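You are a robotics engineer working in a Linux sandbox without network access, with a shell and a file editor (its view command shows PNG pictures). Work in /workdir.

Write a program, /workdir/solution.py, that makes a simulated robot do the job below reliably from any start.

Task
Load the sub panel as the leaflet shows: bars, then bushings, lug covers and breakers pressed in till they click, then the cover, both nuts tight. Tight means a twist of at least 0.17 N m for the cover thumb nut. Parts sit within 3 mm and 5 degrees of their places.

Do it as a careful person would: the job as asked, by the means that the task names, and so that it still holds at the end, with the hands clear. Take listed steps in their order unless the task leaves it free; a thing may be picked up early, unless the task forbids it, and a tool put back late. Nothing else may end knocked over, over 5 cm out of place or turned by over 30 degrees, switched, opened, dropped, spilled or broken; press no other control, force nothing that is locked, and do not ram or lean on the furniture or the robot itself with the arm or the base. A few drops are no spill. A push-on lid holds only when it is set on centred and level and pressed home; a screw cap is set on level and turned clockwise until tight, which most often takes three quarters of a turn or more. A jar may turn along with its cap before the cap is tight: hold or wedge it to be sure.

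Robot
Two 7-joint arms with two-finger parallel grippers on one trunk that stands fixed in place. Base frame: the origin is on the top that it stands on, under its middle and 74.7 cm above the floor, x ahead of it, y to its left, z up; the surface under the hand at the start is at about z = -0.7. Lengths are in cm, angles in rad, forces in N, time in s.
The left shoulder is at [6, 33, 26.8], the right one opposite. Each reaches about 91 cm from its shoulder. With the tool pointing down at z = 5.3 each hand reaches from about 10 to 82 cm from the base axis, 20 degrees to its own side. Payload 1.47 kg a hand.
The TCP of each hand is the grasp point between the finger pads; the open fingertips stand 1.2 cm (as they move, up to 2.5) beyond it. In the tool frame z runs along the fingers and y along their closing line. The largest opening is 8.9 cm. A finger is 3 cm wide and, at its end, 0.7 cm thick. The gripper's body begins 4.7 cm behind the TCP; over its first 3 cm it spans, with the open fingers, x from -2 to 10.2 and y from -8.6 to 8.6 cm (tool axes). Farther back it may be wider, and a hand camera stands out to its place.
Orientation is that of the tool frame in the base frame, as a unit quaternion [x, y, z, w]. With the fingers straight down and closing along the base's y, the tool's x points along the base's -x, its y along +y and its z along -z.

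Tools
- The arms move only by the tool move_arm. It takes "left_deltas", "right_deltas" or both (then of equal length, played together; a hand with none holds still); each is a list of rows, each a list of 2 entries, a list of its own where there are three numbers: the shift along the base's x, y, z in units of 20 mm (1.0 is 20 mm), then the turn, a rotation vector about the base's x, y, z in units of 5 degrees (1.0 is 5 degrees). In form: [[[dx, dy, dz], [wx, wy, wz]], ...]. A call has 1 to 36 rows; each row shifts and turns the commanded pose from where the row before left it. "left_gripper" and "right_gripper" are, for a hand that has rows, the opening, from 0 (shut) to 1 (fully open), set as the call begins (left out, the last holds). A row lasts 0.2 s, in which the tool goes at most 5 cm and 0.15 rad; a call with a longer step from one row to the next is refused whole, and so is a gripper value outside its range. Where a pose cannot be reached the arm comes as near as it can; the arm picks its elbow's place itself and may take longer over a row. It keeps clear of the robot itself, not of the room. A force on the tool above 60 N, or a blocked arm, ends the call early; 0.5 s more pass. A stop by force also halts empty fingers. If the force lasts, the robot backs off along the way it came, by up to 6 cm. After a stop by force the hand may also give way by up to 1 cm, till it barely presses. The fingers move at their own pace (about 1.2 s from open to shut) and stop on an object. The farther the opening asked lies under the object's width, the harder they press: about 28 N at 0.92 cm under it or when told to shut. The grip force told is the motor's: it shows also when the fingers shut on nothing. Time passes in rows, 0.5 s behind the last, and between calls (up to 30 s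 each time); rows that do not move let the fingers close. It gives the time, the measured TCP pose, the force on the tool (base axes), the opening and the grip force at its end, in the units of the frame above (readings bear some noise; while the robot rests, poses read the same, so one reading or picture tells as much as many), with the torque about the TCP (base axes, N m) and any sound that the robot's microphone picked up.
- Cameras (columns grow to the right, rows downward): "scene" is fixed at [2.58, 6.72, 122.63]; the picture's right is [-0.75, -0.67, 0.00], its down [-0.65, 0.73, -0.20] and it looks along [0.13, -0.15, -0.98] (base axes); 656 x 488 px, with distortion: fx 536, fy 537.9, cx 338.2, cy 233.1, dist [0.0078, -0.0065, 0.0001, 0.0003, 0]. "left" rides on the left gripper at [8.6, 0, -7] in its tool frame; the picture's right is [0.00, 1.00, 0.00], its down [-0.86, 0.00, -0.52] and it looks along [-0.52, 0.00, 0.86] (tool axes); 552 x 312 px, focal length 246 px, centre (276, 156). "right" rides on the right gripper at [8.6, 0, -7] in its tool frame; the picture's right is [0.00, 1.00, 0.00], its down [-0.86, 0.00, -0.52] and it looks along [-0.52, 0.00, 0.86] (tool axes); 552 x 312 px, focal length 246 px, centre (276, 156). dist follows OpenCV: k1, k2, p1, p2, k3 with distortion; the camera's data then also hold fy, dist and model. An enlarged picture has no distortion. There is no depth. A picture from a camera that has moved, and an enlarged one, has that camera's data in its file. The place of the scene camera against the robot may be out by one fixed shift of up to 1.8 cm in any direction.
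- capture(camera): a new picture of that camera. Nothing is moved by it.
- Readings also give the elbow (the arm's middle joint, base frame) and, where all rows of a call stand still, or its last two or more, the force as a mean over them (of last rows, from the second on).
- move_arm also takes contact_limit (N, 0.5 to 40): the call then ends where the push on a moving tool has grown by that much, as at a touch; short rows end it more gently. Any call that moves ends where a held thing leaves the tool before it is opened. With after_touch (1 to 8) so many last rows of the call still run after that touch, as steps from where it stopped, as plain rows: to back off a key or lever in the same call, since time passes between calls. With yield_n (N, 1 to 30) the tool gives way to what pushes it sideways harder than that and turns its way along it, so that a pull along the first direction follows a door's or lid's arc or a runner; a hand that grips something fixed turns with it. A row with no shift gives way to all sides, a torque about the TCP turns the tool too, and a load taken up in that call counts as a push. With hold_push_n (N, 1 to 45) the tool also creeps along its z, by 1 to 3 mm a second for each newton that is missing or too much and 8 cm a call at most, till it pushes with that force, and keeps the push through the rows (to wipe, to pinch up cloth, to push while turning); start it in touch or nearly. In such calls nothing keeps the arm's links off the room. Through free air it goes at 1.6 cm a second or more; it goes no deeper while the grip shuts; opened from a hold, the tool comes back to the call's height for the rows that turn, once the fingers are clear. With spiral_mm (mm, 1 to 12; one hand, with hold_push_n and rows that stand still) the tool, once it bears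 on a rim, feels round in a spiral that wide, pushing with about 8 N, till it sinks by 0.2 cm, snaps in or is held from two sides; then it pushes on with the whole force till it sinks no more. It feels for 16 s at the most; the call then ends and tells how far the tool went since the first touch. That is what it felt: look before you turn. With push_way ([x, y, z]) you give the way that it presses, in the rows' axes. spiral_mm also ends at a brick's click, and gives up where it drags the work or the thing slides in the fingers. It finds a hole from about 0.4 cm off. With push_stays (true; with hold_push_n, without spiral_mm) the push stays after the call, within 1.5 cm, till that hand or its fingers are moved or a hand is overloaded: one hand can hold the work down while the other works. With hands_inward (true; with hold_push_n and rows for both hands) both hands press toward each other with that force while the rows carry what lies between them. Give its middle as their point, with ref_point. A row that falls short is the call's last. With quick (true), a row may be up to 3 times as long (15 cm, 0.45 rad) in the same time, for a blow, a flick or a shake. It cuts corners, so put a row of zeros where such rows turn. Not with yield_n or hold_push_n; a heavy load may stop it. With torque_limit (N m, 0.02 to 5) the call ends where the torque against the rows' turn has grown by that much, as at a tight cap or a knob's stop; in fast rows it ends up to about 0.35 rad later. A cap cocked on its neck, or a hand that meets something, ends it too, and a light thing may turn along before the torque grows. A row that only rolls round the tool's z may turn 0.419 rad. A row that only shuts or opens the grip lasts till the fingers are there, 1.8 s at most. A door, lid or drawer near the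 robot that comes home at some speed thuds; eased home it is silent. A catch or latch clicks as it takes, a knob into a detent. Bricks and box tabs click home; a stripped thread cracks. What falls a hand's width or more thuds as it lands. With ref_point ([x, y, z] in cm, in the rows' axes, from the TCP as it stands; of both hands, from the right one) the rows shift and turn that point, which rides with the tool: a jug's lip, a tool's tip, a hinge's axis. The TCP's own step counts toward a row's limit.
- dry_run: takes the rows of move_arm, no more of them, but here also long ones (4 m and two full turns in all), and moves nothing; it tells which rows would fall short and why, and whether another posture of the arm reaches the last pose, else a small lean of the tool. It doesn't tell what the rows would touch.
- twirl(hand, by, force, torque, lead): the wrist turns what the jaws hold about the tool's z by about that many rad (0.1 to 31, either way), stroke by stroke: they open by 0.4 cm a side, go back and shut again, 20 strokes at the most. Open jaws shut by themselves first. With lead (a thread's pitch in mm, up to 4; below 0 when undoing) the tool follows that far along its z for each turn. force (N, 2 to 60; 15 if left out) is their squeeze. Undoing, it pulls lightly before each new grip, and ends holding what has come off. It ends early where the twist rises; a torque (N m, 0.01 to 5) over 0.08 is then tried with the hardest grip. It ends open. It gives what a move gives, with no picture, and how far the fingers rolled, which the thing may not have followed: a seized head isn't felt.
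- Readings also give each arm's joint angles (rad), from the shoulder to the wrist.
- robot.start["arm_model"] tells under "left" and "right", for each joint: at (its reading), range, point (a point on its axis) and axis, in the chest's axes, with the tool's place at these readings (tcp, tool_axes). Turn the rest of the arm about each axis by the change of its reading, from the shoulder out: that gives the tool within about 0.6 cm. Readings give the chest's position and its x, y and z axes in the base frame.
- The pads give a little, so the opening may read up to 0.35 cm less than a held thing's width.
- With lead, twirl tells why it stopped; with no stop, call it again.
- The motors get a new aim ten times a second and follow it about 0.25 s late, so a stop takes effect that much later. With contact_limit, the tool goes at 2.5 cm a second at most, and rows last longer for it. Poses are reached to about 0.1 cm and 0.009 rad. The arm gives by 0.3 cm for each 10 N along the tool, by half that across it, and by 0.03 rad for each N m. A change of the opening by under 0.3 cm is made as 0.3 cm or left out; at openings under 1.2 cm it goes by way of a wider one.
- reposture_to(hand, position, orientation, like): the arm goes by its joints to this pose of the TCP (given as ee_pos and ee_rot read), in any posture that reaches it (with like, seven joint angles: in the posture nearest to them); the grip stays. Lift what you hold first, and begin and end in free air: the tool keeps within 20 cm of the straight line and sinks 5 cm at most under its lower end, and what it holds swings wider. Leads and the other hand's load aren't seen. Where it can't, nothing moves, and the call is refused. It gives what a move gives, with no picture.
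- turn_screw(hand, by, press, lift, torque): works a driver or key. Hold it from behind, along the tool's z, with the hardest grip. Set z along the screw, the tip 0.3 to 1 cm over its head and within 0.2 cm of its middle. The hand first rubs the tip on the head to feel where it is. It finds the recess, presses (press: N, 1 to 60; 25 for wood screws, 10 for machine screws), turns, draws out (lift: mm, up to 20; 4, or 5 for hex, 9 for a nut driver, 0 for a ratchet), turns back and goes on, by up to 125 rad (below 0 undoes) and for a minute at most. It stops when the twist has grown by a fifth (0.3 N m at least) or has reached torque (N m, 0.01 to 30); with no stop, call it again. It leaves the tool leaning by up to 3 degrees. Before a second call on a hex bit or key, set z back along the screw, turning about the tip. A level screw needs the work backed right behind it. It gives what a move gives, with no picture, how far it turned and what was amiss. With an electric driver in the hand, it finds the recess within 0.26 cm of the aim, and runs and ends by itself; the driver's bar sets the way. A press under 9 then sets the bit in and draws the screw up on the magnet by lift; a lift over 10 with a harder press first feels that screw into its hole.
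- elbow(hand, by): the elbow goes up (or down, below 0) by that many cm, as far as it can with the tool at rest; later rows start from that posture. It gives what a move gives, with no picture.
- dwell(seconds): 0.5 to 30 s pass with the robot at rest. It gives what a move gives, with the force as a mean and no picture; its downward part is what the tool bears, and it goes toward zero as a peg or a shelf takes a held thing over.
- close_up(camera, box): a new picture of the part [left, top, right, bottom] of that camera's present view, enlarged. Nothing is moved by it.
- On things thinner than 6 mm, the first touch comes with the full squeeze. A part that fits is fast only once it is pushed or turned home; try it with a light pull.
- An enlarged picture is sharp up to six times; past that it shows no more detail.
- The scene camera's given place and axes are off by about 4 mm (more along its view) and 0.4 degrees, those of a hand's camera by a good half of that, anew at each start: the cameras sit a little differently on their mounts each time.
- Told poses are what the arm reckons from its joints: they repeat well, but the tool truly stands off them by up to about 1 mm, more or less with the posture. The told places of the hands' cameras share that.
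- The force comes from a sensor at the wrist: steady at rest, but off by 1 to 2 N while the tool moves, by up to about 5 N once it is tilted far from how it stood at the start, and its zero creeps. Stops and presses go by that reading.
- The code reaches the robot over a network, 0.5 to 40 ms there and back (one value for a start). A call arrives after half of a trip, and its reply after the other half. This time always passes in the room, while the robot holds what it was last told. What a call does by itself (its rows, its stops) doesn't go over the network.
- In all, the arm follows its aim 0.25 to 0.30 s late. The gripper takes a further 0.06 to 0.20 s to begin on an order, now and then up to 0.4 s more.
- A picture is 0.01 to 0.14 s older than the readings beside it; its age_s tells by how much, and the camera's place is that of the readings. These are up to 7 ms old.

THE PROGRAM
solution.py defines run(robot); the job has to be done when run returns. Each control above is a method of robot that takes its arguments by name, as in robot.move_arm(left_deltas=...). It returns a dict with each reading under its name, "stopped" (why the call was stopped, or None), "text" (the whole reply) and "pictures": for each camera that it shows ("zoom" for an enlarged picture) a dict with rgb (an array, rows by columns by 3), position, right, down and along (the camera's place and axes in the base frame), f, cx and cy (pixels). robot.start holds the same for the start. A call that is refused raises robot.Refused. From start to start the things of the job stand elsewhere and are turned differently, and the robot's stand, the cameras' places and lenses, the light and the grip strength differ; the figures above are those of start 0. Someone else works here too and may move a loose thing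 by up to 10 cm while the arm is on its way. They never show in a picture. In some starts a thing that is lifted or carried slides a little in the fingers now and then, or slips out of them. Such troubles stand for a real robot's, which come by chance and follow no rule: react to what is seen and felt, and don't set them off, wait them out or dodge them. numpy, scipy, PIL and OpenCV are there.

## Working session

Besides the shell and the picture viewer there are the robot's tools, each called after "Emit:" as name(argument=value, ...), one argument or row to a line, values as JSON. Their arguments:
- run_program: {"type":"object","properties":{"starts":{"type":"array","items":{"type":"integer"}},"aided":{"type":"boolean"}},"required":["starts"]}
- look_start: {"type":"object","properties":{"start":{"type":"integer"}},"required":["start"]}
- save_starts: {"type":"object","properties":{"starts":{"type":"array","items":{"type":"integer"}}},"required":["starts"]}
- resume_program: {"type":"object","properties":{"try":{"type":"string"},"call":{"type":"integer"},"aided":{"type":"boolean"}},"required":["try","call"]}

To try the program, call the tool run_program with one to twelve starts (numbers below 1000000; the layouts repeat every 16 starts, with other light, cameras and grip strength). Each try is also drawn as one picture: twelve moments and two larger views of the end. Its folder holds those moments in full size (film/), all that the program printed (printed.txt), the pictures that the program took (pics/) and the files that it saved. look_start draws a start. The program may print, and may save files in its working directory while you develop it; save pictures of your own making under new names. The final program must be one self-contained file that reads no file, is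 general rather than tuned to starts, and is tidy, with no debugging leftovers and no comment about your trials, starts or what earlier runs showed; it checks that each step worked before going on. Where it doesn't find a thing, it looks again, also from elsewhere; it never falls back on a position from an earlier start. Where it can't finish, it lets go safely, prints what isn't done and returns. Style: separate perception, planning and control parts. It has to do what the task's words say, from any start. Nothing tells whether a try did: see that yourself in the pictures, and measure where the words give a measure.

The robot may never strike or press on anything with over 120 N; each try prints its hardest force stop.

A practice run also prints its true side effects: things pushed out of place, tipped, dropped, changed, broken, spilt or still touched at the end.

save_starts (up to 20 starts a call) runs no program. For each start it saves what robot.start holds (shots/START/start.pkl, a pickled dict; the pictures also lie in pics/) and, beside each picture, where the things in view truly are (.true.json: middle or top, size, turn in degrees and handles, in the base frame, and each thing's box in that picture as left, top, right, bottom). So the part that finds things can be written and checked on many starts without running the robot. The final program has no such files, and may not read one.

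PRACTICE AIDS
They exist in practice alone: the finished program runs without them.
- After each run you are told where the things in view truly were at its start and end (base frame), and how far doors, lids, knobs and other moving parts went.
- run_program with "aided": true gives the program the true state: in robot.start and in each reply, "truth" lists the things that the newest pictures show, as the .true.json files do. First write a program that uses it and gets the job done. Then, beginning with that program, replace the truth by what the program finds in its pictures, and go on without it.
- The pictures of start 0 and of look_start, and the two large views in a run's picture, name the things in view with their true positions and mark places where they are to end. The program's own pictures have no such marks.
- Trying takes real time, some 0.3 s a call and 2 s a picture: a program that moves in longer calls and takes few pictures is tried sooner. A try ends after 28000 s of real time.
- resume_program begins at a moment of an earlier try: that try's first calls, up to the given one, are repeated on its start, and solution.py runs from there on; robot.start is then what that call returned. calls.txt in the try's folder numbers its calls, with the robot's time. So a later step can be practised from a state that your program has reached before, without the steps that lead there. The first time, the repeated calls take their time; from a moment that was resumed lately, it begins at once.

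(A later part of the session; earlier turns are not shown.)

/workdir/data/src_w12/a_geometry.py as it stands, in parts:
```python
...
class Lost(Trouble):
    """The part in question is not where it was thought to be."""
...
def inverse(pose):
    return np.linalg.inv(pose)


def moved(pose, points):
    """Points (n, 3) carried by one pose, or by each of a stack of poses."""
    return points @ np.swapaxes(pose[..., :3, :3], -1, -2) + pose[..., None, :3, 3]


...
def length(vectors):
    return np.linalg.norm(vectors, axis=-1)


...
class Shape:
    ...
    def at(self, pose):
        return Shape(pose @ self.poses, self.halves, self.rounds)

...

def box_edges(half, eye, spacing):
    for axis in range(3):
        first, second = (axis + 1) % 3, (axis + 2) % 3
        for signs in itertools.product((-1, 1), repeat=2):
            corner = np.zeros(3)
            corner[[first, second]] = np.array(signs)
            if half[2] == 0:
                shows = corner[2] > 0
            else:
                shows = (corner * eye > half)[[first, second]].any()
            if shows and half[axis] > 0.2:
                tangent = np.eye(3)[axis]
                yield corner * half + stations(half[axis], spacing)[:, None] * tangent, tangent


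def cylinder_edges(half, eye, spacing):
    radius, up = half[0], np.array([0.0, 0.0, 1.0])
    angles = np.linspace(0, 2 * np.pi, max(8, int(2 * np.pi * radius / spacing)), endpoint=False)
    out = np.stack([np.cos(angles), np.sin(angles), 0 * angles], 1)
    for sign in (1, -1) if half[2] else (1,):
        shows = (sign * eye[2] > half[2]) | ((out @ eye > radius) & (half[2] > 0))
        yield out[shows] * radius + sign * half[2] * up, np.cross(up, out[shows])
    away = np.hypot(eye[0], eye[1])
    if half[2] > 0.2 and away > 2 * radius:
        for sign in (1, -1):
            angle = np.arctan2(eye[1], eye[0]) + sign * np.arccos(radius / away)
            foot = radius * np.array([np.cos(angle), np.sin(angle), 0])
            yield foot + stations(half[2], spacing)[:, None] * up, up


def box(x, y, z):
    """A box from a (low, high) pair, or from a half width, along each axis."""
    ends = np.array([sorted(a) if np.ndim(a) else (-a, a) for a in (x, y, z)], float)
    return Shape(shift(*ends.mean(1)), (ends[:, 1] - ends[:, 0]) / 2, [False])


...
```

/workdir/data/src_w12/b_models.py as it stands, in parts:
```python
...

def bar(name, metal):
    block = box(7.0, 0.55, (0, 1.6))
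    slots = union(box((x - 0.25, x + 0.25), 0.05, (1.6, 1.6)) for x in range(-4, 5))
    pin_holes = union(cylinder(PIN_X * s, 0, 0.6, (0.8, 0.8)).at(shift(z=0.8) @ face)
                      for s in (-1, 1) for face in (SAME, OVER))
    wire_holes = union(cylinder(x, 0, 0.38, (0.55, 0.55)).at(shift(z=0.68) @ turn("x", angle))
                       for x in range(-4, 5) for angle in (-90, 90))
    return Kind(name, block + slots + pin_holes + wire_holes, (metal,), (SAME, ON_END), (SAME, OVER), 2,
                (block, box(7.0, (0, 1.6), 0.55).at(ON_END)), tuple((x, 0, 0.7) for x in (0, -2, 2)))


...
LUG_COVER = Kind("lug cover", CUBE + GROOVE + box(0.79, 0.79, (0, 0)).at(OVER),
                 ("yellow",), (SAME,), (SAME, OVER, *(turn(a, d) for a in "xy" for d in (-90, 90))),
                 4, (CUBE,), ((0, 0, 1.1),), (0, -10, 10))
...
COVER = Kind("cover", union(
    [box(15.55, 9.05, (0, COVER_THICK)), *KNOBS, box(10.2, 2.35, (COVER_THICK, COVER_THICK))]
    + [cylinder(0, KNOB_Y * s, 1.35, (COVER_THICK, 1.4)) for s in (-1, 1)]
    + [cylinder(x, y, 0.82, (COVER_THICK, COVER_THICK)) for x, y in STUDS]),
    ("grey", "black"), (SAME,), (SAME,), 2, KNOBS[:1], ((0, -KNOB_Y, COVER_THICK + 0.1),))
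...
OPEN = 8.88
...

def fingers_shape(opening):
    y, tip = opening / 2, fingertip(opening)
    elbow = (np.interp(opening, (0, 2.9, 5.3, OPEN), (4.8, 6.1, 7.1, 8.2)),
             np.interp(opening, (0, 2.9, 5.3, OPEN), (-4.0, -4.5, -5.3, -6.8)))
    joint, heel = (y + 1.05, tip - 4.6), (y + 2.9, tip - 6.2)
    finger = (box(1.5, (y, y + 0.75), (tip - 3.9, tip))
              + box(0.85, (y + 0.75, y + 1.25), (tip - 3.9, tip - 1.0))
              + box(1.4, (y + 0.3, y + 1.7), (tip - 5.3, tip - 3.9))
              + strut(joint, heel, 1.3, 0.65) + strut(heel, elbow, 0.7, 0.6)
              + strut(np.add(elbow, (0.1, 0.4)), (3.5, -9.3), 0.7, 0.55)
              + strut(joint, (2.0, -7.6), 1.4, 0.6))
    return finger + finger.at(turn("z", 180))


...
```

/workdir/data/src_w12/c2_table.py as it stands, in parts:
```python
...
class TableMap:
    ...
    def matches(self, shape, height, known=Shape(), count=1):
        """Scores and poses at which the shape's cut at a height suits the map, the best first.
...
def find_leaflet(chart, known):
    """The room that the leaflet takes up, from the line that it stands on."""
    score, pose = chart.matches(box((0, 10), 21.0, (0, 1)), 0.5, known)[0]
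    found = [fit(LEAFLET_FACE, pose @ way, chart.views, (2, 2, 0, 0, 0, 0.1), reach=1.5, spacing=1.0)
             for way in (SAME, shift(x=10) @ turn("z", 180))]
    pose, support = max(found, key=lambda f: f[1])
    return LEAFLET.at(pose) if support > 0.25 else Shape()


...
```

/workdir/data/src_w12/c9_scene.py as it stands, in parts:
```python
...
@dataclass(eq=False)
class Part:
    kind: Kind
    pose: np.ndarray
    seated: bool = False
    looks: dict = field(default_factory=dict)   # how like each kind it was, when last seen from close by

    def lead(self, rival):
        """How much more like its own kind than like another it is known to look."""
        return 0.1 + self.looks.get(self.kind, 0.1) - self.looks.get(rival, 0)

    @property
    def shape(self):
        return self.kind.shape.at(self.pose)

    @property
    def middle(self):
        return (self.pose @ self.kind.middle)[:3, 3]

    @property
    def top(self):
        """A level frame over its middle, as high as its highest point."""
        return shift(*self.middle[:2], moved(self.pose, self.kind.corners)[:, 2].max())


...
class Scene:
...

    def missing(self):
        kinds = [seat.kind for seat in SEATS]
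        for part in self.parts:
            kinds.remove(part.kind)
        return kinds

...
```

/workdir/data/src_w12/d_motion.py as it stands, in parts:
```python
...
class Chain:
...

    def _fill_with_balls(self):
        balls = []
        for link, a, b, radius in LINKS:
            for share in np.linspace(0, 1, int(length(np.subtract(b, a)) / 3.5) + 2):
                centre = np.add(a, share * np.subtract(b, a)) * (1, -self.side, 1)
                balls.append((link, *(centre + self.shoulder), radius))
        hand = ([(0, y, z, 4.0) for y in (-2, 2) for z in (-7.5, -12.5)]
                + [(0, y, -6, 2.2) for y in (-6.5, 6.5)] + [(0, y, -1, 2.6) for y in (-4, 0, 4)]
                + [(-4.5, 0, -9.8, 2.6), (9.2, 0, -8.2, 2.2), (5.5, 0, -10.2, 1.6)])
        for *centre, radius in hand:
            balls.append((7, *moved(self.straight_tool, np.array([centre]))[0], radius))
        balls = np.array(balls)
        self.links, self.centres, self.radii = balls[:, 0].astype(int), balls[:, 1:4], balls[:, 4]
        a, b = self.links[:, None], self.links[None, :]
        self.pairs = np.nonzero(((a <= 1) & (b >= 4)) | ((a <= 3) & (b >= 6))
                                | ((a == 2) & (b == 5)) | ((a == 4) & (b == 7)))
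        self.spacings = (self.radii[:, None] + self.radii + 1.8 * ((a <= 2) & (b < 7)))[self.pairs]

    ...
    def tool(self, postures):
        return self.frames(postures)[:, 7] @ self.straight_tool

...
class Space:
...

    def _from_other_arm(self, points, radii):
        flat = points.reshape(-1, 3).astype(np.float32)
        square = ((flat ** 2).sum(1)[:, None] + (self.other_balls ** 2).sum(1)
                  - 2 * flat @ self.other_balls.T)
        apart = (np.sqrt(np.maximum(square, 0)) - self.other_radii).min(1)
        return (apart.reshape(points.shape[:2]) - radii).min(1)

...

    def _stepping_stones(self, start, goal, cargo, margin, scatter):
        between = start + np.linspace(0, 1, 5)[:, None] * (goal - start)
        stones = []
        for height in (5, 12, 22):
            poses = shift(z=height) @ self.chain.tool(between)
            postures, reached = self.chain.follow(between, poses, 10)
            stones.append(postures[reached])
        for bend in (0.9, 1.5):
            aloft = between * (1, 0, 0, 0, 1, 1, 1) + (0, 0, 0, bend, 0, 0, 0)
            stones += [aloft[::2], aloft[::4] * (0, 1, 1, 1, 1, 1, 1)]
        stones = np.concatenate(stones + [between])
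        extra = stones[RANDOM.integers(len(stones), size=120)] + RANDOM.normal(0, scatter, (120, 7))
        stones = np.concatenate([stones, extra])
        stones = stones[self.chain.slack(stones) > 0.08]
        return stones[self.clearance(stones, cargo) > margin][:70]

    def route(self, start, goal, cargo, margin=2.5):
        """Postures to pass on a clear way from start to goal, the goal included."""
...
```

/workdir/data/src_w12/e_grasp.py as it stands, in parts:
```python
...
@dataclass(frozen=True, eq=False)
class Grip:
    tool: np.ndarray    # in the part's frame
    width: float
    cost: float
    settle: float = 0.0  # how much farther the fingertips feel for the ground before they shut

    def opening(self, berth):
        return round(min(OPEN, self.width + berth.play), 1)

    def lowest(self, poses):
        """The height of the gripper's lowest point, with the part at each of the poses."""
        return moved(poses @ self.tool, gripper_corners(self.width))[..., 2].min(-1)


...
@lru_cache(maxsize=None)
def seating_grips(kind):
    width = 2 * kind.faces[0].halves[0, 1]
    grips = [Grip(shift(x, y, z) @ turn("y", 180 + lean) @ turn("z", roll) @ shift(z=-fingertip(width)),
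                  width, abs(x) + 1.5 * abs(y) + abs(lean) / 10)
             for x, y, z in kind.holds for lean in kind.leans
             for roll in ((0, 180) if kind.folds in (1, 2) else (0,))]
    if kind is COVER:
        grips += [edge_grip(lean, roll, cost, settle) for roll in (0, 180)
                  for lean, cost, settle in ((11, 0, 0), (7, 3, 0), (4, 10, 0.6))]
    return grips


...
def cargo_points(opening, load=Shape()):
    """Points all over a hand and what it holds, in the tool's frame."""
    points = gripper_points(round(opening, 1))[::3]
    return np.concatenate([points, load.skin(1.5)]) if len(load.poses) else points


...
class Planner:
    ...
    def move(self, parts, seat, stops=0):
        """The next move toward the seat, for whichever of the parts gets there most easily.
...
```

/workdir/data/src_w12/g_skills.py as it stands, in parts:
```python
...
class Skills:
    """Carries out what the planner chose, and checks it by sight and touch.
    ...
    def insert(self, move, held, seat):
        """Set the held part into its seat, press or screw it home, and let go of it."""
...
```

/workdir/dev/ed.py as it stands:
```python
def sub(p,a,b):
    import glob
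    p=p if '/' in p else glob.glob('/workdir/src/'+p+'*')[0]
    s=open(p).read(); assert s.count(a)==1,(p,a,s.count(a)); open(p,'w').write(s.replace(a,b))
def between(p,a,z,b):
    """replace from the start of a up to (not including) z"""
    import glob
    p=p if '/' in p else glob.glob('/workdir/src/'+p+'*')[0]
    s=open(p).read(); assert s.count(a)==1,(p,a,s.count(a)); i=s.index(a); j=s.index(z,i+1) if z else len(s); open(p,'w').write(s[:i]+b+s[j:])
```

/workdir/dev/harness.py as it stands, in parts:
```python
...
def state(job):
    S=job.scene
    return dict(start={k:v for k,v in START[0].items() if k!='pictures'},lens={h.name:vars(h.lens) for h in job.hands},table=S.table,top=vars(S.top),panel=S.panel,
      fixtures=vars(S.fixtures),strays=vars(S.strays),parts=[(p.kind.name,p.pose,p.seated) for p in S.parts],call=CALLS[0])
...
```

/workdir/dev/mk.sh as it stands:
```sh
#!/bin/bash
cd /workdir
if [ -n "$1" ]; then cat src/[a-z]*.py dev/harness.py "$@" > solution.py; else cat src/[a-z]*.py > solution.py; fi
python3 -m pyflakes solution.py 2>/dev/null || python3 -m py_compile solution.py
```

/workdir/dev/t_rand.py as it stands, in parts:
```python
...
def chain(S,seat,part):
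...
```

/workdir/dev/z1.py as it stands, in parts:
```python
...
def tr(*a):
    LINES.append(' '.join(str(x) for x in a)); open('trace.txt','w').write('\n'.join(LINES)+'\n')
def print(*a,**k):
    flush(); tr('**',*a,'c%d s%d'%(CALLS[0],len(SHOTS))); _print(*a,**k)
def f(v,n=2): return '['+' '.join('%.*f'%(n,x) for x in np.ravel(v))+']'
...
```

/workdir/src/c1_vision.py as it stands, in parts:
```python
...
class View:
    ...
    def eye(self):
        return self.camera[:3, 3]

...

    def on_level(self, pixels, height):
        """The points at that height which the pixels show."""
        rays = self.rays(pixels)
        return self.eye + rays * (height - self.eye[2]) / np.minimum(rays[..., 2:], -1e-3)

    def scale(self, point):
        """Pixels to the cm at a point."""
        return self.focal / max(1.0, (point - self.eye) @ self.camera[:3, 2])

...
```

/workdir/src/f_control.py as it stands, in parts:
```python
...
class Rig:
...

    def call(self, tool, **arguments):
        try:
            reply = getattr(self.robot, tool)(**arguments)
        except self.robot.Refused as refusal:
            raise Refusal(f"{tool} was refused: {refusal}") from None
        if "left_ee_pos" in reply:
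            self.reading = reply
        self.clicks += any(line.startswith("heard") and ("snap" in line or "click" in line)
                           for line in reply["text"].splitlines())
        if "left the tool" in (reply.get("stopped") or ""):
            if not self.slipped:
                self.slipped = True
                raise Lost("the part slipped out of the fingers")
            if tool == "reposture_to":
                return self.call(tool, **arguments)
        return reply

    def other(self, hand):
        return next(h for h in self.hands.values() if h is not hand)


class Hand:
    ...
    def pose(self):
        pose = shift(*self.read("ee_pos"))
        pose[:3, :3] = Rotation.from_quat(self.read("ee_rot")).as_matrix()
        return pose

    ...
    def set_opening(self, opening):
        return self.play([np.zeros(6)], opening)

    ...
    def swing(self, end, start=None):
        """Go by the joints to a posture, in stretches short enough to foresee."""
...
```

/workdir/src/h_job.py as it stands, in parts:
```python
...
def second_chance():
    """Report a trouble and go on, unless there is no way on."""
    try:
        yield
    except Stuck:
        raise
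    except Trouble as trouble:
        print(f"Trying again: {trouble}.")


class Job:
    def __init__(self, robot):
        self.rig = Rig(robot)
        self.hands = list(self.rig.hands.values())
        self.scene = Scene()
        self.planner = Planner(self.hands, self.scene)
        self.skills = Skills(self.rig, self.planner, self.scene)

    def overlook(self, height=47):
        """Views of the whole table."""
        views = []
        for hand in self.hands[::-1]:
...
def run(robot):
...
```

```bash
cd /workdir && ls -lt dev | head -24 | awk '{print $NF}' | tr '\n' ' '; for f in dev/y3.py dev/y2.py; do echo "--- $f"; head -40 $f | cut -c1-220; done; for d in runs/052_start27 runs/052_start28 runs/051_start20; do echo == $d; grep -v "^ " $d/trace.txt | cut -c1-120 | head -14; done
```

```text
32088 r3.py ends.py r2.py r.py ck.txt x.py z1.py t_rand.py t_plan.py drops.py lib.py harness.py t_paint2.py t_paint.py t_ex.py t_dp.py t_hov.py x3.py t_att.py x2.py x1.py wt.py mv.py --- dev/y3.py
def run(robot):
    job=begin(robot,'/workdir/data/ck16_survey.pkl'); sk=job.skills; S=job.scene; P=S.panel; print(p6(P))
    h=job.rig.hands['right']; h.set_opening(0); out=[]
    def touch(name,T):
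        T=T@turn('y',180)@shift(z=-fingertip(0)); X=[T@turn('z',a) for a in (0,90,180,270)]
        tr=job.planner.space(h).tracks(np.array([[raised(x,11),x] for x in X]),h.posture)[0]; T=X[tr[1]]
        sk.go(h,tr[2][0]); h.glide(raised(T,1.0)); h.feel(raised(T,-0.6),3.0,0.05); h.push(3)
        out.append('%s %.2f'%(name,h.pose[2,3]-fingertip(0)-P[2,3])); h.glide(raised(T,11))
    def orbit(hand,c,r,eyes):
        for e in eyes:
            if sk.aim_camera(hand,c+e,c): hand.focus(c+box(r,r,1).skin(1),0.3); SHOTS[-1]['c']=c
    try:
        h=job.rig.hands['left']; h.set_opening(0); touch('tableL',shift(33,24,P[2,3]))
        for k,z in ((BUSHING,2.3),(NUT,1.5),(LUG_COVER,2.1),):
            p=sorted(S.loose(k),key=lambda p:-p.middle[0])[0] if k is not BUSHING else sorted(S.loose(k),key=lambda p:p.middle[1])[0]
            touch(k.name,shift(*p.middle[:2],P[2,3]+z)@turn('z',-heading(P)*0+90))
            if k is not BUSHING: orbit(h,p.middle,1.5 if k is not GROUND_BAR else 4,[(0,0,24),(0,18,14),(-12,12,18)])
        print(out)
        rot=lambda E:np.array(E)@P[:3,:3].T
        for u in (-12.8,-5,5,12.8): orbit(h,moved(P,np.array([[u,0,4.8]]))[0],6,rot([(0,0,24),(-u,0,23),(-u/2,-12,22),(-u/2,10,24)]))
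    finally: finish()
--- dev/y2.py
def press(sk,hand,part,seat,goal):
    job=JOB[0]; S=sk.scene
    top=part.kind.shape.skin(0.5)[:,2].max()
    grips=[Grip(shift(z=top)@turn('y',180)@turn('x',p)@shift(z=-fingertip(0)),0,abs(p)/10) for p in (0,8,-8,15,-15)]
    opts=[(g.cost+r.cost+0.3*length(r.posture-hand.posture),i,g,r) for i,g in enumerate(grips) for r in sk.planner.reaches(hand,part,g,goal@BUSHING.spins,0.2,True)]
    c,_,g,r=min(opts,key=lambda o:o[0]); print('  press with',p6(inverse(S.panel)@r.pose@g.tool))
    hand.set_opening(0); sk.travel(hand,r.posture)
    T=r.pose@g.tool
    hand.glide(raised(T,2.0)); short=hand.feel(T,4.0,0.1); print('  top met at %.2f'%short)
    for F in (5,10,15,20,25,30,35,40,45):
        rep=hand.push(F); print('   ',F,'z %.2f'%(hand.pose[2,3]-T[2,3]),np.array(rep[hand.name+'_wrist_force']),rep.get('sound'),[l for l in rep['text'].split('\n') if 'click' in l or 'sound' in l])
        if 'click' in rep['text']: break
    hand.glide(raised(hand.pose,RISE))
def insert(sk,part,m,held,seat):
        job=JOB[0]; S=sk.scene; hand=m.hand; print(part.kind.name,hand.name,p6(inverse(S.panel)@m.leave.pose@m.grip.tool))
        goal=raised(m.leave.pose,-seat.proud)
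        hand.glide(raised(goal,seat.lead+3)@inverse(held))
        hand.feel(raised(goal,seat.lead+0.5)@inverse(held),pace=0.3)
        h2,P=measure(sk,hand,part,seat,held,goal)
        goal=P@inverse(S.panel)@goal; held=h2
        hand.feel(raised(goal,seat.lead+0.3)@inverse(held))
        short=hand.feel(raised(goal,0.1)@inverse(held),3.0,0.06); brief(job,hand,'  feel %.2f'%(short+0.1))
        hand.push(5); brief(job,hand,'  push %d z %.2f'%(5,(hand.pose@held)[2,3]-goal[2,3]))
        measure(sk,hand,part,seat,held,goal)
        hand.set_opening(m.grip.width+0.4); hand.glide(raised(hand.pose,RISE))
        part.pose=goal
        def after():
            view=hand.focus(part.shape.skin(1.0),2.0)
            f,sup=fit(part.kind.shape,goal,[view],(0.03,0.03,0.5,0.05,0.05,0.05),S.things(part)); SHOTS[-1]['fits']=[(part.kind.name,f),('panel',P)]
            print('  after',view.number,gap(goal,f),round(sup,2),'goal',part.middle,[ (t['centre'],t['yaw'],t.get('tilt')) for t in job.rig.reading.get('truth',[]) if length(np.array(t['centre'])-part.middle)<2])
        after(); press(sk,hand,part,seat,goal); after()
        part.seated=True
Skills.insert=insert
JOB=[None]
def run(robot):
    job=JOB[0]=begin(robot,'/workdir/data/ck16_survey.pkl'); sk=job.skills; S=job.scene
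    try:
      hand=job.rig.hands['right']; hand.set_opening(3.3); part=S.loose(BUSHING)[0]
      for a,p in ((0,0),(-10,-10),(0,-10),(0,-20),(-15,0)):
        T=S.panel@SEATS[3].pose@turn('z',a)@shift(z=1.2)@turn('y',180+p)@shift(z=-fingertip(2.9))
== runs/052_start27
bushing left to [48 6]up0 from [12.8 -5.5 0.7] up1.0 w2.9 tilt0 cost4 c124 t149
bushing right to [48 6]up0 from [48.0 -10.0 0.7] up-1.0 w2.9 tilt0 cost7 c177 t253
thumb nut left to [48 -10]up0 from [57.6 6.0 0.3] up1.0 w2.6 tilt0 cost5 c219 t316
thumb nut right to [48 -10]up0 from [48.0 -10.0 0.4] up-1.0 w2.6 tilt0 cost9 c261 t386
neutral bar right to [60 10]up1 from [46.3 -56.4 0.5] up1.0 w1.1 tilt0 cost7 c301 t459
neutral bar left to [60 10]up1 from [58.0 18.0 0.2] up0.0 w1.6 tilt0 cost11 c350 t548
ground bar right to [26 34]up0 from [22.8 -39.3 0.4] up1.0 w1.1 tilt0 cost17 c390 t621
ground bar left to [26 34]up0 from [58.0 26.0 0.4] up-1.0 w1.1 tilt0 cost11 c436 t700
== runs/052_start28
bushing left to [52 0]up0 from [50.8 -3.3 0.5] up1.0 w2.9 tilt0 cost5 c122 t149
bushing right to [52 0]up0 from [38.0 -44.0 0.5] up-1.0 w2.9 tilt0 cost9 c172 t252
thumb nut left to [50 10]up0 from [47.4 8.3 0.1] up1.0 w2.6 tilt0 cost4 c212 t315
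thumb nut right to [50 10]up0 from [12.0 16.0 0.1] up-1.0 w2.6 tilt0 cost11 c255 t386
** Looking again: the thumb nut could not be lifted. c274 s91
neutral bar right to [50 12]up1 from [30.7 -56.7 0.1] up1.0 w1.1 tilt0 cost7 c294 t416
neutral bar left to [50 12]up1 from [50.0 12.0 -0.1] up0.0 w1.6 tilt0 cost8 c338 t492
ground bar right to [40 0]up0 from [48.7 -38.7 0.2] up1.0 w1.1 tilt0 cost3 c379 t558
ground bar left to [40 0]up0 from [22.0 46.0 0.2] up-1.0 w1.1 tilt0 cost13 c422 t633
== runs/051_start20
thumb nut table [52 34 14] [67.2, 45.0, 0.2] 0 0 3
15 A breaker panel [28 -0 14] [28.5, -3.1, 5.8] 82 4 4
15 A breaker table [42 -26 14] [45.7, -22.8, 0.7] 90 0 4
bushing table [50 -8 14] [53.3, -0.4, 0.6] 180 0 3
60 A breaker table [38 -38 14] [38.9, -31.6, 2.7] 0 0 4
lug cover panel [29 -1 14] [37.5, 1.1, 2.6] 90 4 4
ground bar table [58 -48 14] [55.4, -44.5, 0.0] 90 0 4
20 A breaker cover [35 37 10] [35.7, 36.7, 2.4] 90 4 4
30 A breaker table [12 16 14] [12.9, 15.0, 1.9] 90 0 3
thumb nut panel [28 -5 14] [29.2, 3.5, 4.7] 0 4 4
neutral bar table [26 -52 14] [24.6, -52.0, 0.0] 90 0 4
bushing table [52 30 14] [52.7, 38.6, 0.9] 37 0 4
GFI breaker panel [36 -1 14] [37.0, -1.0, 5.5] 112 4 4
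lug cover table [50 14 14] [54.6, 23.9, 0.5] 90 0 3
```

```bash
cd /workdir && python3 - <<'E'
import sys; sys.path.insert(0,'dev')
from ed import *
between('c1_','    def on_level(','    def scale(','')
sub('c2_','    score, pose = chart.matches(box((0, 10)','    _, pose = chart.matches(box((0, 10)')
sub('a_','def box_edges(half, eye, spacing):\n','def box_edges(half, eye, spacing):\n    """Points and direction of each edge of a box that faces the eye."""\n')
sub('a_','def cylinder_edges(half, eye, spacing):\n','def cylinder_edges(half, eye, spacing):\n    """Points and directions of a cylinder\'s rims and sides, as the eye sees them."""\n')
sub('b_','def bar(name, metal):\n','def bar(name, metal):\n    """The screws are on top; two holes take the panel\'s pins."""\n')
sub('b_','def fingers_shape(opening):\n','def fingers_shape(opening):\n    """Both fingers with their links, in the tool\'s frame."""\n')
sub('c9_','class Part:\n','class Part:\n    """One of the things to be fitted, loose or in its seat."""\n\n')
sub('c9_','    def missing(self):\n','    def missing(self):\n        """The kinds of the parts that have not been found."""\n')
sub('e_','class Grip:\n','class Grip:\n    """How a hand holds a part; without width, it only bears on it with shut fingers."""\n\n')
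sub('e_','def seating_grips(kind):\n','def seating_grips(kind):\n    """The grips with which a part can be set into the panel."""\n')
sub('d_','    def _fill_with_balls(self):\n','    def _fill_with_balls(self):\n        """Outline links and hand by balls, and list the pairs of them that could meet."""\n')
sub('d_','    def _from_other_arm(self, points, radii):\n','    def _from_other_arm(self, points, radii):\n        """How far each set of balls stays from the other arm."""\n')
sub('d_','    def _stepping_stones(self, start, goal, cargo, margin, scatter):\n','    def _stepping_stones(self, start, goal, cargo, margin, scatter):\n        """Clear postures above and about the straight way from start to goal."""\n')
sub('f_','    def call(self, tool, **arguments):\n','    def call(self, tool, **arguments):\n        """Run one of the robot\'s controls, and take note of its readings, clicks and slips."""\n')
sub('h_','class Job:\n','class Job:\n    """Surveys the table and fits the parts one by one, looking for any that goes astray."""\n\n')
sub('h_','def run(robot):\n','def run(robot):\n    """Do the steps of the leaflet in their order; whatever happens, end with the hands clear."""\n')
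sub('h_','''    except Trouble as trouble:
        print(f"Stopped, because {trouble}. Not fitted''','''    except Exception as trouble:
        print(f"Stopped: {trouble}. Not fitted''')
E
dev/mk.sh; awk 'length>105{print FILENAME":"FNR": "$0}' src/*.py | cut -c5-
```

```text
c1_vision.py:132:         return np.maximum(np.exp(-off ** 2 / 2), glare) * sample(self.clutter, self.project(points)[None])[0]
c2_table.py:222:     """The pose of the part that should lie close to a pose, and how like each kind of its size it looks."""
c2_table.py:228:     looks = {rival: paint_match(rival, seen, [view], blockers) for rival in KINDS if rival.size == kind.size}
c2_table.py:257:     guesses = [search(shape, pivot, [view], (x, y, z, droop, pitch, slew), blockers, 0.08, 0.2, view.tool)
c2_table.py:259:     fits = [fit(shape, guess, [view], (0.008, 0.008, 0.008, slew, 0.003 * (kind is COVER), slew), blockers,
c3_strays.py:16:         found.append((points[some], tangents[some], len(points) * length(np.cross(tangents[some], sight))))
c3_strays.py:33:     edges = view.edge_field * (3 - 3.3 * cv2.GaussianBlur(slope, (0, 0), 3) / slope).clip(0, 1)[..., None]
c3_strays.py:131:         if bed.misfits(middle[None])[0] < 0.7 and all(length(gap(twins, pose)).min() > 0.5 for pose in found):
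c3_strays.py:148:     pose, support = best_of([twin for pose, _ in best_of(guesses)[:2] for twin in kind.lookalikes(pose)])[0]
c9_scene.py:108:         """Regions off the table into which a part may fall: thirds of the panel and of the loose cover."""
c9_scene.py:109:         frames = [(self.panel, (FLOOR, RIM + 3))] + [(cover.pose, (-1, 4)) for cover in self.loose(COVER)]
c9_scene.py:110:         return [box((x - 5, x + 5), 9, heights).at(frame) for frame, heights in frames for x in (-10, 0, 10)]
c9_scene.py:116:         pose, support = examine(kind, region, views, room.near(frame[:3, 3], length(half) + kind.radius + 12))
e_grasp.py:135:             lever = length((moved(frame @ facing, held).mean(0) - kind.middle[:3, 3]) @ frame[:3, [0, 2]])
e_grasp.py:252:         usable = np.flatnonzero(points_down(tools) & (length(tools[:, :3, 3] - hand.chain.shoulder) < 88))
e_grasp.py:295:             in_sight = [not case.hides((goal @ grip.tool @ CAMERA)[:3, 3], goal[None, :3, 3] + 0.5 * UP)[0]
e_grasp.py:353:         """By the number of the pose: cost and postures of a way along the tool to the part in the air."""
e_grasp.py:422:         poses = np.array([part.top @ turn("z", heading(self.scene.panel) + a) for a in range(0, 360, 10)])
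e_grasp.py:450:             paths = ((k, nudged(part.top, shares * steps[k]) @ inverse(part.top) @ part.pose) for k in ends)
f_control.py:152:         """Push down harder and harder while the tool is above a height; tell whether something clicked."""
f_control.py:156:             if self.rig.clicks > clicks or self.rig.reading["stopped"] or load > most or self.height < lowest:
h_job.py:52:                 stations = [self.skills.look_around(hand, [(eye + (height - 9) * UP, panel[:3, 3] + 4 * UP)])
h_job.py:78:             eyes = [frame[:3, 3] + height * UP + frame[:3, :2] @ (x, y) * far for far in (aside, aside / 3)]
h_job.py:96:         """Spots where a part of the kind has newly shown, then those of unknown things, nearest first."""
h_job.py:143:         """Plan a move toward the seat. If there seems to be none, look again, and at last trust to touch."""
```

```bash
cd /workdir && cat > dev/w.py <<'E'

# practice only: let parts go on the way to the panel
DROPS={}; RNG=[None]
_present=Skills.present
def present(sk,move,held,seat):
    key=move.part.kind.name.split()[-1]
    if DROPS.get(key,0)>0 and RNG[0].random()<{'breaker':0.3,'cover':1,'nut':1}.get(key,0.6) and (move.part.kind is not LUG_COVER or DROPS.pop('lug',0)):
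        hand,part=move.hand,move.part
        if part.kind is not LUG_COVER: DROPS[key]-=1
        space=sk.planner.space(hand,part,sk.rig.other(hand).posture,headroom=4.5)
        stops=[hand.posture]+space.route(hand.posture,move.leave.posture,cargo_points(hand.opening,part.kind.shape.at(held)))
        line=np.concatenate([a+np.linspace(0,1,41)[1:,None]*(b-a) for a,b in zip(stops,stops[1:])])
        xy=moved(inverse(sk.scene.panel),(hand.chain.tool(line)@held)[:,:3,3])[:,:2]
        if part.kind is COVER: k=np.flatnonzero(length(xy)<RNG[0].uniform(8,27))[0]
        else: ok=np.flatnonzero((np.abs(xy)<(15,8.5)).all(1)); k=ok[int(RNG[0].random()**2*len(ok))]
        for q in stops[1:k//40+1]+[line[k]]: hand.swing(q)
        hand.set_opening(OPEN); sk.rig.call('dwell',seconds=1.5)
        tr('** DROP at',f(xy[k],1),'z%.0f'%(hand.pose@held)[2,3]); raise Lost('dropped')
    return _present(sk,move,held,seat)
Skills.present=present
_install=Job.install
def install(job,seat):
    if RNG[0] is None:
        RNG[0]=np.random.default_rng(int(abs(job.scene.panel[1,3])*1000)); DROPS.update(cover=1,nut=1,breaker=1); DROPS[RNG[0].choice(['lug','bushing'])]=1
        globals()['TRIES']=8
    try: _install(job,seat)
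    except Stuck as e:
        print('STUCK',e); pickle.dump(state(job),open('st_%d.pkl'%CALLS[0],'wb'))
        if seat.kind is COVER: raise
Job.install=install
E
dev/mk.sh dev/z1.py dev/w.py
```

```text
(no output)
```

Emit:
run_program(
  starts=[103,104,107,108,109,110,111],
  aided=true,
)

```text
start 103: the program ran to its end; ended at 3107 s after 2148 calls; force stops 0; side effects: none; picture: runs/061_start103/film.png
truly, at the start (base frame, cm): silver neutral bar middle [31.4, -47.3, 0.3], turned 118.0 degrees; copper ground bar middle [60.3, -33.2, 0.3], turned -95.0 degrees; gray panel cover middle [39.0, 40.6, 2.2], turned -136.0 degrees; black double breaker middle [19.9, -18.6, 2.0], turned 23.0 degrees; gray single breaker middle [49.3, -19.0, 0.8], turned -123.0 degrees; black single breaker middle [40.1, -41.1, 0.8], turned -166.0 degrees; gray double breaker middle [14.8, -6.9, 2.0], turned -72.0 degrees; white single breaker middle [51.8, -38.1, 0.8], turned 71.0 degrees; black single breaker middle [37.1, -22.2, 0.8], turned -11.0 degrees; black cable bushing middle [36.1, 20.2, 0.7], turned -66.0 degrees; cover thumb nut middle [51.2, 15.6, 0.3], turned 113.0 degrees; black cable bushing middle [11.3, 24.0, 0.7], turned 64.0 degrees; yellow lug cover middle [46.7, -7.2, 0.6], turned 152.0 degrees; cover thumb nut middle [41.3, 13.1, 0.3], turned -13.0 degrees; leaflet middle [66.8, 2.1, 12.8], turned -81.0 degrees; panel cover rest middle [41.7, 37.7, 0.2], turned -63.0 degrees
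truly, at the end (base frame, cm): silver neutral bar middle [37.8, -0.8, 4.8], turned -84.0 degrees; copper ground bar middle [25.5, 5.8, 4.0], turned 97.0 degrees; gray panel cover middle [38.6, 20.6, 6.1], turned 154.0 degrees; black double breaker middle [30.7, 6.1, 7.4], turned -84.0 degrees; gray single breaker middle [31.1, 2.3, 7.4], turned -84.0 degrees; black single breaker middle [32.5, -10.3, 7.4], turned -84.0 degrees; gray double breaker middle [31.8, -4.0, 7.4], turned -84.0 degrees; white single breaker middle [32.2, -7.8, 7.4], turned -84.0 degrees; black single breaker middle [31.4, -0.2, 7.4], turned -83.0 degrees; black cable bushing middle [35.9, -13.7, 2.0], turned -66.0 degrees; yellow lug cover middle [32.8, 11.5, 4.5], turned 6.0 degrees; cover thumb nut middle [47.1, 8.6, 0.3], turned -118.0 degrees; black cable bushing middle [29.9, -14.3, 2.0], turned 45.0 degrees; yellow lug cover middle [37.0, 10.0, 2.7], turned 5.0 degrees; cover thumb nut middle [41.3, 13.1, 0.3], turned -13.0 degrees
Looking again: dropped.
STUCK no hand can get hold of the lug cover
Looking again: dropped.
Looking again: dropped.
Looking again: the fingertips did not touch the cover.
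Looking again: the fingertips did not touch the cover.
Looking again: the fingertips did not touch the cover.
Looking again: the fingertips did not touch the cover.
Looking again: the fingertips did not touch the cover.
Looking again: the fingertips did not touch the cover.
Looking again: the fingertips did not touch the cover.
STUCK the cover could not be seated
Stopped: the cover could not be seated. Not fitted: cover, thumb nut, thumb nut.

start 104: the program ran to its end; ended at 4694 s after 2974 calls; force stops 0; side effects: none; picture: runs/061_start104/film.png
truly, at the start (base frame, cm): silver neutral bar middle [56.9, -59.2, 0.1], turned 120.0 degrees; copper ground bar middle [44.1, -62.8, 0.1], turned 78.0 degrees; gray panel cover middle [19.6, 13.4, 1.9], turned 177.0 degrees; black double breaker middle [37.9, -46.8, 1.8], turned 17.0 degrees; gray single breaker middle [23.7, -61.2, 0.5], turned 31.0 degrees; black single breaker middle [42.3, -34.9, 2.6], turned 166.0 degrees; gray double breaker middle [10.9, -71.6, 1.8], turned -145.0 degrees; white single breaker middle [21.8, -49.8, 0.5], turned -51.0 degrees; black single breaker middle [34.4, -60.3, 0.5], turned -67.0 degrees; black cable bushing middle [17.2, -4.5, 0.5], turned -115.0 degrees; yellow lug cover middle [38.8, -18.1, 0.4], turned 6.0 degrees; cover thumb nut middle [44.5, -14.6, 0.1], turned -121.0 degrees; yellow lug cover middle [36.8, -5.2, 0.4], turned 49.0 degrees; cover thumb nut middle [41.3, -8.9, 0.1], turned 75.0 degrees; panel cover rest middle [24.7, 8.1, 0.0], turned -75.0 degrees
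truly, at the end (base frame, cm): silver neutral bar middle [32.9, -24.6, 4.6], turned 87.0 degrees; copper ground bar middle [20.2, -24.0, 4.6], turned -93.0 degrees; gray panel cover middle [26.5, -24.3, 9.5], turned -93.0 degrees; black double breaker middle [26.9, -16.6, 7.1], turned -93.0 degrees; gray single breaker middle [26.7, -20.5, 7.1], turned -93.0 degrees; black single breaker middle [26.6, -23.0, 7.1], turned -93.0 degrees; gray double breaker middle [26.4, -26.8, 7.1], turned -93.0 degrees; white single breaker middle [26.2, -30.6, 7.1], turned -93.0 degrees; black single breaker middle [26.1, -33.1, 7.1], turned -92.0 degrees; yellow lug cover middle [24.6, -11.3, 4.3], turned 177.0 degrees; cover thumb nut middle [18.8, -37.5, 9.3], turned 124.0 degrees; yellow lug cover middle [29.8, -11.6, 4.3], turned -93.0 degrees; cover thumb nut middle [34.3, -11.0, 9.4], turned -114.0 degrees
Looking again: the fingers did not get to the ground bar.
Looking again: dropped.
Trying again: the part does not go into its seat.
Trying again: the part does not go into its seat.
Trying again: the part does not go into its seat.
Trying again: the part does not go into its seat.
Trying again: the part does not go into its seat.
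Trying again: the part does not go into its seat.
STUCK the bushing could not be seated
Looking again: dropped.
Looking again: the 60 A breaker could not be lifted.
Looking again: dropped.
Looking again: the part slipped out of the fingers.
Looking again: the part slipped out of the fingers.
Looking again: the cover could not be lifted.
Looking again: dropped.
Trying again: the part does not go into its seat.
Trying again: the part does not go into its seat.
Trying again: the part does not go into its seat.
Trying again: the part does not go into its seat.
Trying again: the part does not go into its seat.
Trying again: the part does not go into its seat.
Trying again: the part does not go into its seat.
STUCK the thumb nut could not be seated
The panel is loaded and both nuts are tight.

start 107: the program ran to its end; ended at 3100 s after 2145 calls; force stops 0; side effects: none; picture: runs/061_start107/film.png
truly, at the start (base frame, cm): silver neutral bar middle [46.4, -56.4, 0.4], turned 10.0 degrees; copper ground bar middle [22.8, -39.3, 0.4], turned 160.0 degrees; gray panel cover middle [26.1, 16.2, 2.3], turned 174.0 degrees; black double breaker middle [12.6, -23.1, 2.1], turned 13.0 degrees; gray single breaker middle [37.7, -46.7, 0.9], turned 27.0 degrees; black single breaker middle [25.2, -48.1, 0.9], turned -55.0 degrees; gray double breaker middle [41.3, -32.9, 2.1], turned -119.0 degrees; black single breaker middle [38.7, -63.7, 0.9], turned 104.0 degrees; black cable bushing middle [12.9, -5.5, 0.8], turned -179.0 degrees; yellow lug cover middle [47.3, -2.3, 0.7], turned 103.0 degrees; cover thumb nut middle [40.9, -5.9, 0.4], turned -119.0 degrees; black cable bushing middle [39.9, -0.1, 0.8], turned 123.0 degrees; yellow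 lug cover middle [49.3, -18.1, 0.7], turned -58.0 degrees; cover thumb nut middle [57.5, 6.0, 0.4], turned 70.0 degrees; leaflet middle [64.0, -23.5, 12.9], turned -94.0 degrees; panel cover rest middle [28.6, 17.3, 0.3], turned -87.0 degrees
truly, at the end (base frame, cm): silver neutral bar middle [34.7, -17.5, 4.9], turned -94.0 degrees; copper ground bar middle [22.2, -16.7, 4.9], turned -94.0 degrees; gray panel cover middle [28.5, -17.1, 9.8], turned 86.0 degrees; black double breaker middle [28.9, -9.5, 7.5], turned -93.0 degrees; gray single breaker middle [28.7, -13.3, 7.5], turned -94.0 degrees; black single breaker middle [28.5, -15.9, 7.5], turned -94.0 degrees; gray double breaker middle [28.3, -19.7, 7.5], turned -94.0 degrees; white single breaker middle [30.0, -44.2, 2.9], turned -121.0 degrees; black single breaker middle [27.8, -26.0, 7.5], turned -94.0 degrees; yellow lug cover middle [26.7, -4.2, 4.6], turned -3.0 degrees; cover thumb nut middle [20.5, -30.2, 9.6], turned 97.0 degrees; black cable bushing middle [24.6, -29.5, 2.1], turned 131.0 degrees; yellow lug cover middle [31.9, -4.5, 4.6], turned 176.0 degrees; cover thumb nut middle [36.4, -4.0, 9.6], turned 159.0 degrees
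Looking again: dropped.
Looking again: dropped.
Trying again: the GFI breaker met something above its seat.
Trying again: the GFI breaker met something above its seat.
Trying again: the GFI breaker met something above its seat.
Trying again: the GFI breaker met something above its seat.
Looking again: the part slipped out of the fingers.
Trying again: the GFI breaker met something above its seat.
Trying again: the GFI breaker met something above its seat.
STUCK the GFI breaker could not be seated
Trying again: the 15 A breaker lies otherwise than was thought.
Looking again: dropped.
Looking again: the part slipped out of the fingers.
Looking again: dropped.
The panel is loaded and both nuts are tight.

start 108: the program ran to its end; ended at 2951 s after 1931 calls; force stops 1, the hardest at 60 N; side effects: none; picture: runs/061_start108/film.png
truly, at the start (base frame, cm): silver neutral bar middle [30.8, -56.8, 0.1], turned -28.0 degrees; copper ground bar middle [48.6, -38.8, 0.1], turned 92.0 degrees; gray panel cover middle [47.7, 37.4, 1.7], turned -5.0 degrees; black double breaker middle [19.4, -32.3, 1.8], turned -117.0 degrees; gray single breaker middle [9.1, -12.6, 0.6], turned 87.0 degrees; black single breaker middle [36.2, -29.5, 0.6], turned 14.0 degrees; gray double breaker middle [14.2, -1.9, 1.8], turned -28.0 degrees; white single breaker middle [45.4, -11.8, 0.6], turned -56.0 degrees; black single breaker middle [11.4, -44.3, 0.6], turned -87.0 degrees; black cable bushing middle [50.8, -3.3, 0.5], turned 69.0 degrees; yellow lug cover middle [45.1, -1.2, 0.4], turned -62.0 degrees; black cable bushing middle [15.2, 7.0, 0.5], turned -119.0 degrees; yellow lug cover middle [20.2, 20.0, 0.4], turned 102.0 degrees; cover thumb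 nut middle [47.4, 8.3, 0.1], turned 81.0 degrees; leaflet middle [64.8, -15.5, 12.6], turned -97.0 degrees
truly, at the end (base frame, cm): copper ground bar middle [23.6, -6.5, 4.6], turned 84.0 degrees; gray panel cover middle [29.9, -7.3, 9.5], turned -96.0 degrees; black double breaker middle [30.7, 0.4, 7.2], turned -96.0 degrees; gray single breaker middle [30.2, -3.4, 7.2], turned -96.0 degrees; black single breaker middle [29.9, -5.9, 7.2], turned -96.0 degrees; gray double breaker middle [29.5, -9.7, 7.2], turned -96.0 degrees; white single breaker middle [29.1, -13.5, 7.2], turned -96.0 degrees; black single breaker middle [28.8, -16.0, 7.2], turned -97.0 degrees; black cable bushing middle [25.4, -19.4, 1.8], turned 21.0 degrees; yellow lug cover middle [33.8, 5.3, 4.3], turned 173.0 degrees; cover thumb nut middle [21.2, -19.9, 9.3], turned 148.0 degrees; cover thumb nut middle [38.4, 5.5, 9.3], turned 47.0 degrees
Looking again: dropped.
Looking again: dropped.
Looking again: dropped.
Looking again: dropped.
The panel is loaded and both nuts are tight.

start 109: the program ran to its end; ended at 3682 s after 2385 calls; force stops 0; side effects: none; picture: runs/061_start109/film.png
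truly, at the start (base frame, cm): silver neutral bar middle [43.9, -63.7, -0.1], turned 20.0 degrees; copper ground bar middle [46.6, -48.1, -0.1], turned -83.0 degrees; gray panel cover middle [36.5, 15.6, 1.8], turned -99.0 degrees; black double breaker middle [55.5, -54.2, 1.6], turned -135.0 degrees; gray single breaker middle [7.4, -48.7, 0.4], turned -41.0 degrees; black single breaker middle [10.4, -60.1, 0.4], turned 164.0 degrees; gray double breaker middle [26.7, -45.5, 1.6], turned 106.0 degrees; white single breaker middle [37.7, -53.8, 0.4], turned -162.0 degrees; black single breaker middle [22.9, -62.4, 0.4], turned -124.0 degrees; black cable bushing middle [15.1, -8.8, 0.3], turned 63.0 degrees; yellow lug cover middle [50.3, 2.0, 0.2], turned -22.0 degrees; cover thumb nut middle [48.2, -23.3, -0.1], turned -81.0 degrees; black cable bushing middle [15.9, -24.3, 0.3], turned -40.0 degrees; yellow lug cover middle [39.7, -40.7, 0.2], turned 42.0 degrees; cover thumb nut middle [45.9, -7.7, -0.1], turned 56.0 degrees; panel cover rest middle [42.4, 10.5, -0.2], turned -94.0 degrees
truly, at the end (base frame, cm): silver neutral bar middle [35.9, -24.2, 4.4], turned 88.0 degrees; copper ground bar middle [23.3, -23.7, 4.4], turned 88.0 degrees; gray panel cover middle [29.5, -24.0, 9.3], turned 88.0 degrees; black double breaker middle [29.9, -16.2, 6.9], turned -92.0 degrees; gray single breaker middle [29.8, -20.0, 7.1], turned -92.0 degrees; black single breaker middle [29.7, -22.6, 7.1], turned -92.0 degrees; gray double breaker middle [29.5, -26.4, 7.1], turned -92.0 degrees; white single breaker middle [44.5, -50.3, 2.4], turned -122.0 degrees; black single breaker middle [29.2, -32.7, 7.1], turned -93.0 degrees; yellow lug cover middle [32.7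, -11.2, 4.1], turned -3.0 degrees; cover thumb nut middle [37.3, -10.6, 9.1], turned 84.0 degrees; cover thumb nut middle [21.9, -37.2, 9.1], turned 47.0 degrees
Looking again: dropped.
STUCK no hand can get hold of the lug cover
Looking again: dropped.
Trying again: the part does not go into its seat.
Trying again: the part does not go into its seat.
Trying again: the part does not go into its seat.
Looking again: the part slipped out of the fingers.
Looking again: the part slipped out of the fingers.
STUCK the GFI breaker could not be seated
Trying again: the 15 A breaker lies otherwise than was thought.
Looking again: the part slipped out of the fingers.
Looking again: dropped.
Looking again: dropped.
The panel is loaded and both nuts are tight.

start 110: the program ran to its end; ended at 3200 s after 2142 calls; force stops 1, the hardest at 60 N; side effects: none; picture: runs/061_start110/film.png
truly, at the start (base frame, cm): silver neutral bar middle [22.7, -8.9, 0.1], turned -30.0 degrees; copper ground bar middle [56.0, -17.6, 0.1], turned -131.0 degrees; gray panel cover middle [26.6, 56.2, 1.8], turned 20.0 degrees; black double breaker middle [21.6, -22.4, 1.8], turned 41.0 degrees; gray single breaker middle [35.0, -31.3, 0.5], turned -42.0 degrees; black single breaker middle [43.5, -23.3, 0.5], turned 36.0 degrees; gray double breaker middle [37.9, -9.9, 1.8], turned 113.0 degrees; white single breaker middle [9.2, 14.2, 0.5], turned -161.0 degrees; black single breaker middle [46.0, 0.0, 0.5], turned 77.0 degrees; black cable bushing middle [17.5, 20.4, 0.4], turned 66.0 degrees; yellow lug cover middle [37.9, 29.7, 0.3], turned 128.0 degrees; cover thumb nut middle [28.9, 35.4, 0.0], turned -36.0 degrees; black cable bushing middle [42.6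, 24.0, 0.4], turned -120.0 degrees; yellow lug cover middle [45.7, 16.6, 0.3], turned 132.0 degrees; cover thumb nut middle [49.6, 11.2, 0.0], turned -51.0 degrees; leaflet middle [64.1, 12.3, 12.5], turned -97.0 degrees
truly, at the end (base frame, cm): copper ground bar middle [22.9, 13.7, 4.6], turned 85.0 degrees; gray panel cover middle [29.2, 13.1, 9.5], turned -95.0 degrees; black double breaker middle [29.9, 20.6, 7.1], turned -95.0 degrees; gray single breaker middle [29.5, 16.8, 7.1], turned -96.0 degrees; black single breaker middle [29.3, 14.3, 7.1], turned -96.0 degrees; gray double breaker middle [28.9, 10.5, 7.1], turned -95.0 degrees; white single breaker middle [28.6, 6.7, 7.1], turned -96.0 degrees; black single breaker middle [28.3, 4.2, 7.1], turned -96.0 degrees; yellow lug cover middle [27.8, 26.0, 4.2], turned 175.0 degrees; cover thumb nut middle [20.8, 0.2, 9.2], turned 29.0 degrees; black cable bushing middle [31.0, 0.2, 1.8], turned -26.0 degrees; yellow lug cover middle [33.0, 25.5, 4.2], turned 85.0 degrees; cover thumb nut middle [37.5, 25.9, 9.2], turned 111.0 degrees
Looking again: the ground bar could not be lifted.
Looking again: dropped.
Trying again: the bushing met something above its seat.
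Trying again: the bushing met something above its seat.
Trying again: the bushing met something above its seat.
Trying again: the part does not go into its seat.
Trying again: the bushing met something above its seat.
Trying again: the bushing met something above its seat.
Trying again: the bushing met something above its seat.
STUCK the bushing could not be seated
Trying again: the lug cover lies otherwise than was thought.
Looking again: dropped.
Looking again: dropped.
Looking again: dropped.
The panel is loaded and both nuts are tight.

start 111: the program ran to its end; ended at 2460 s after 1635 calls; force stops 0; side effects: none; picture: runs/061_start111/film.png
truly, at the start (base frame, cm): silver neutral bar middle [52.9, -9.3, 0.4], turned 155.0 degrees; copper ground bar middle [41.1, -4.8, 0.4], turned 113.0 degrees; gray panel cover middle [20.2, 65.7, 2.0], turned -7.0 degrees; black double breaker middle [2.4, 12.6, 2.1], turned 73.0 degrees; gray single breaker middle [24.5, -29.8, 0.8], turned 170.0 degrees; black single breaker middle [16.2, -10.1, 0.8], turned -133.0 degrees; white single breaker middle [42.9, -21.7, 0.8], turned -171.0 degrees; black single breaker middle [42.1, 16.0, 0.8], turned 43.0 degrees; black cable bushing middle [37.0, 29.6, 0.7], turned 143.0 degrees; yellow lug cover middle [41.9, 36.1, 0.6], turned -128.0 degrees; cover thumb nut middle [35.3, 35.6, 0.3], turned -149.0 degrees; black cable bushing middle [36.5, 44.6, 0.7], turned 91.0 degrees; yellow lug cover middle [42.3, 41.9, 0.6], turned -1.0 degrees; cover thumb nut middle [18.2, 42.9, 0.3], turned -165.0 degrees; leaflet middle [60.1, 23.0, 12.8], turned -81.0 degrees; panel cover rest middle [27.1, 58.6, 0.3], turned -67.0 degrees
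truly, at the end (base frame, cm): silver neutral bar middle [32.1, 20.0, 4.9], turned 95.0 degrees; copper ground bar middle [19.6, 18.7, 4.9], turned -85.0 degrees; gray panel cover middle [34.5, 32.8, 7.4], turned -56.0 degrees; black double breaker middle [25.1, 27.0, 7.4], turned -85.0 degrees; gray single breaker middle [25.5, 23.2, 7.4], turned -84.0 degrees; black single breaker middle [25.7, 20.7, 7.4], turned -84.0 degrees; gray double breaker middle [26.1, 16.9, 7.4], turned -85.0 degrees; white single breaker middle [26.5, 13.1, 7.4], turned -84.0 degrees; black single breaker middle [26.7, 10.5, 7.4], turned -84.0 degrees; black cable bushing middle [24.1, 6.6, 2.0], turned -147.0 degrees; yellow lug cover middle [22.0, 31.9, 4.5], turned 6.0 degrees; cover thumb nut middle [37.4, 31.2, 0.3], turned -49.0 degrees; black cable bushing middle [30.1, 7.1, 2.0], turned 58.0 degrees; yellow lug cover middle [27.2, 32.4, 4.5], turned -175.0 degrees; cover thumb nut middle [18.2, 42.9, 0.3], turned -165.0 degrees
Looking again: dropped.
Trying again: the 20 A breaker does not click in.
Looking again: dropped.
Looking again: the fingertips did not touch the cover.
Looking again: the fingertips did not touch the cover.
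Looking again: the fingertips did not touch the cover.
Looking again: the fingertips did not touch the cover.
Looking again: the fingertips did not touch the cover.
Trying again: the cover lies otherwise than was thought.
Looking again: the fingertips did not touch the cover.
STUCK the cover could not be seated
Stopped: the cover could not be seated. Not fitted: cover, thumb nut, thumb nut.
```

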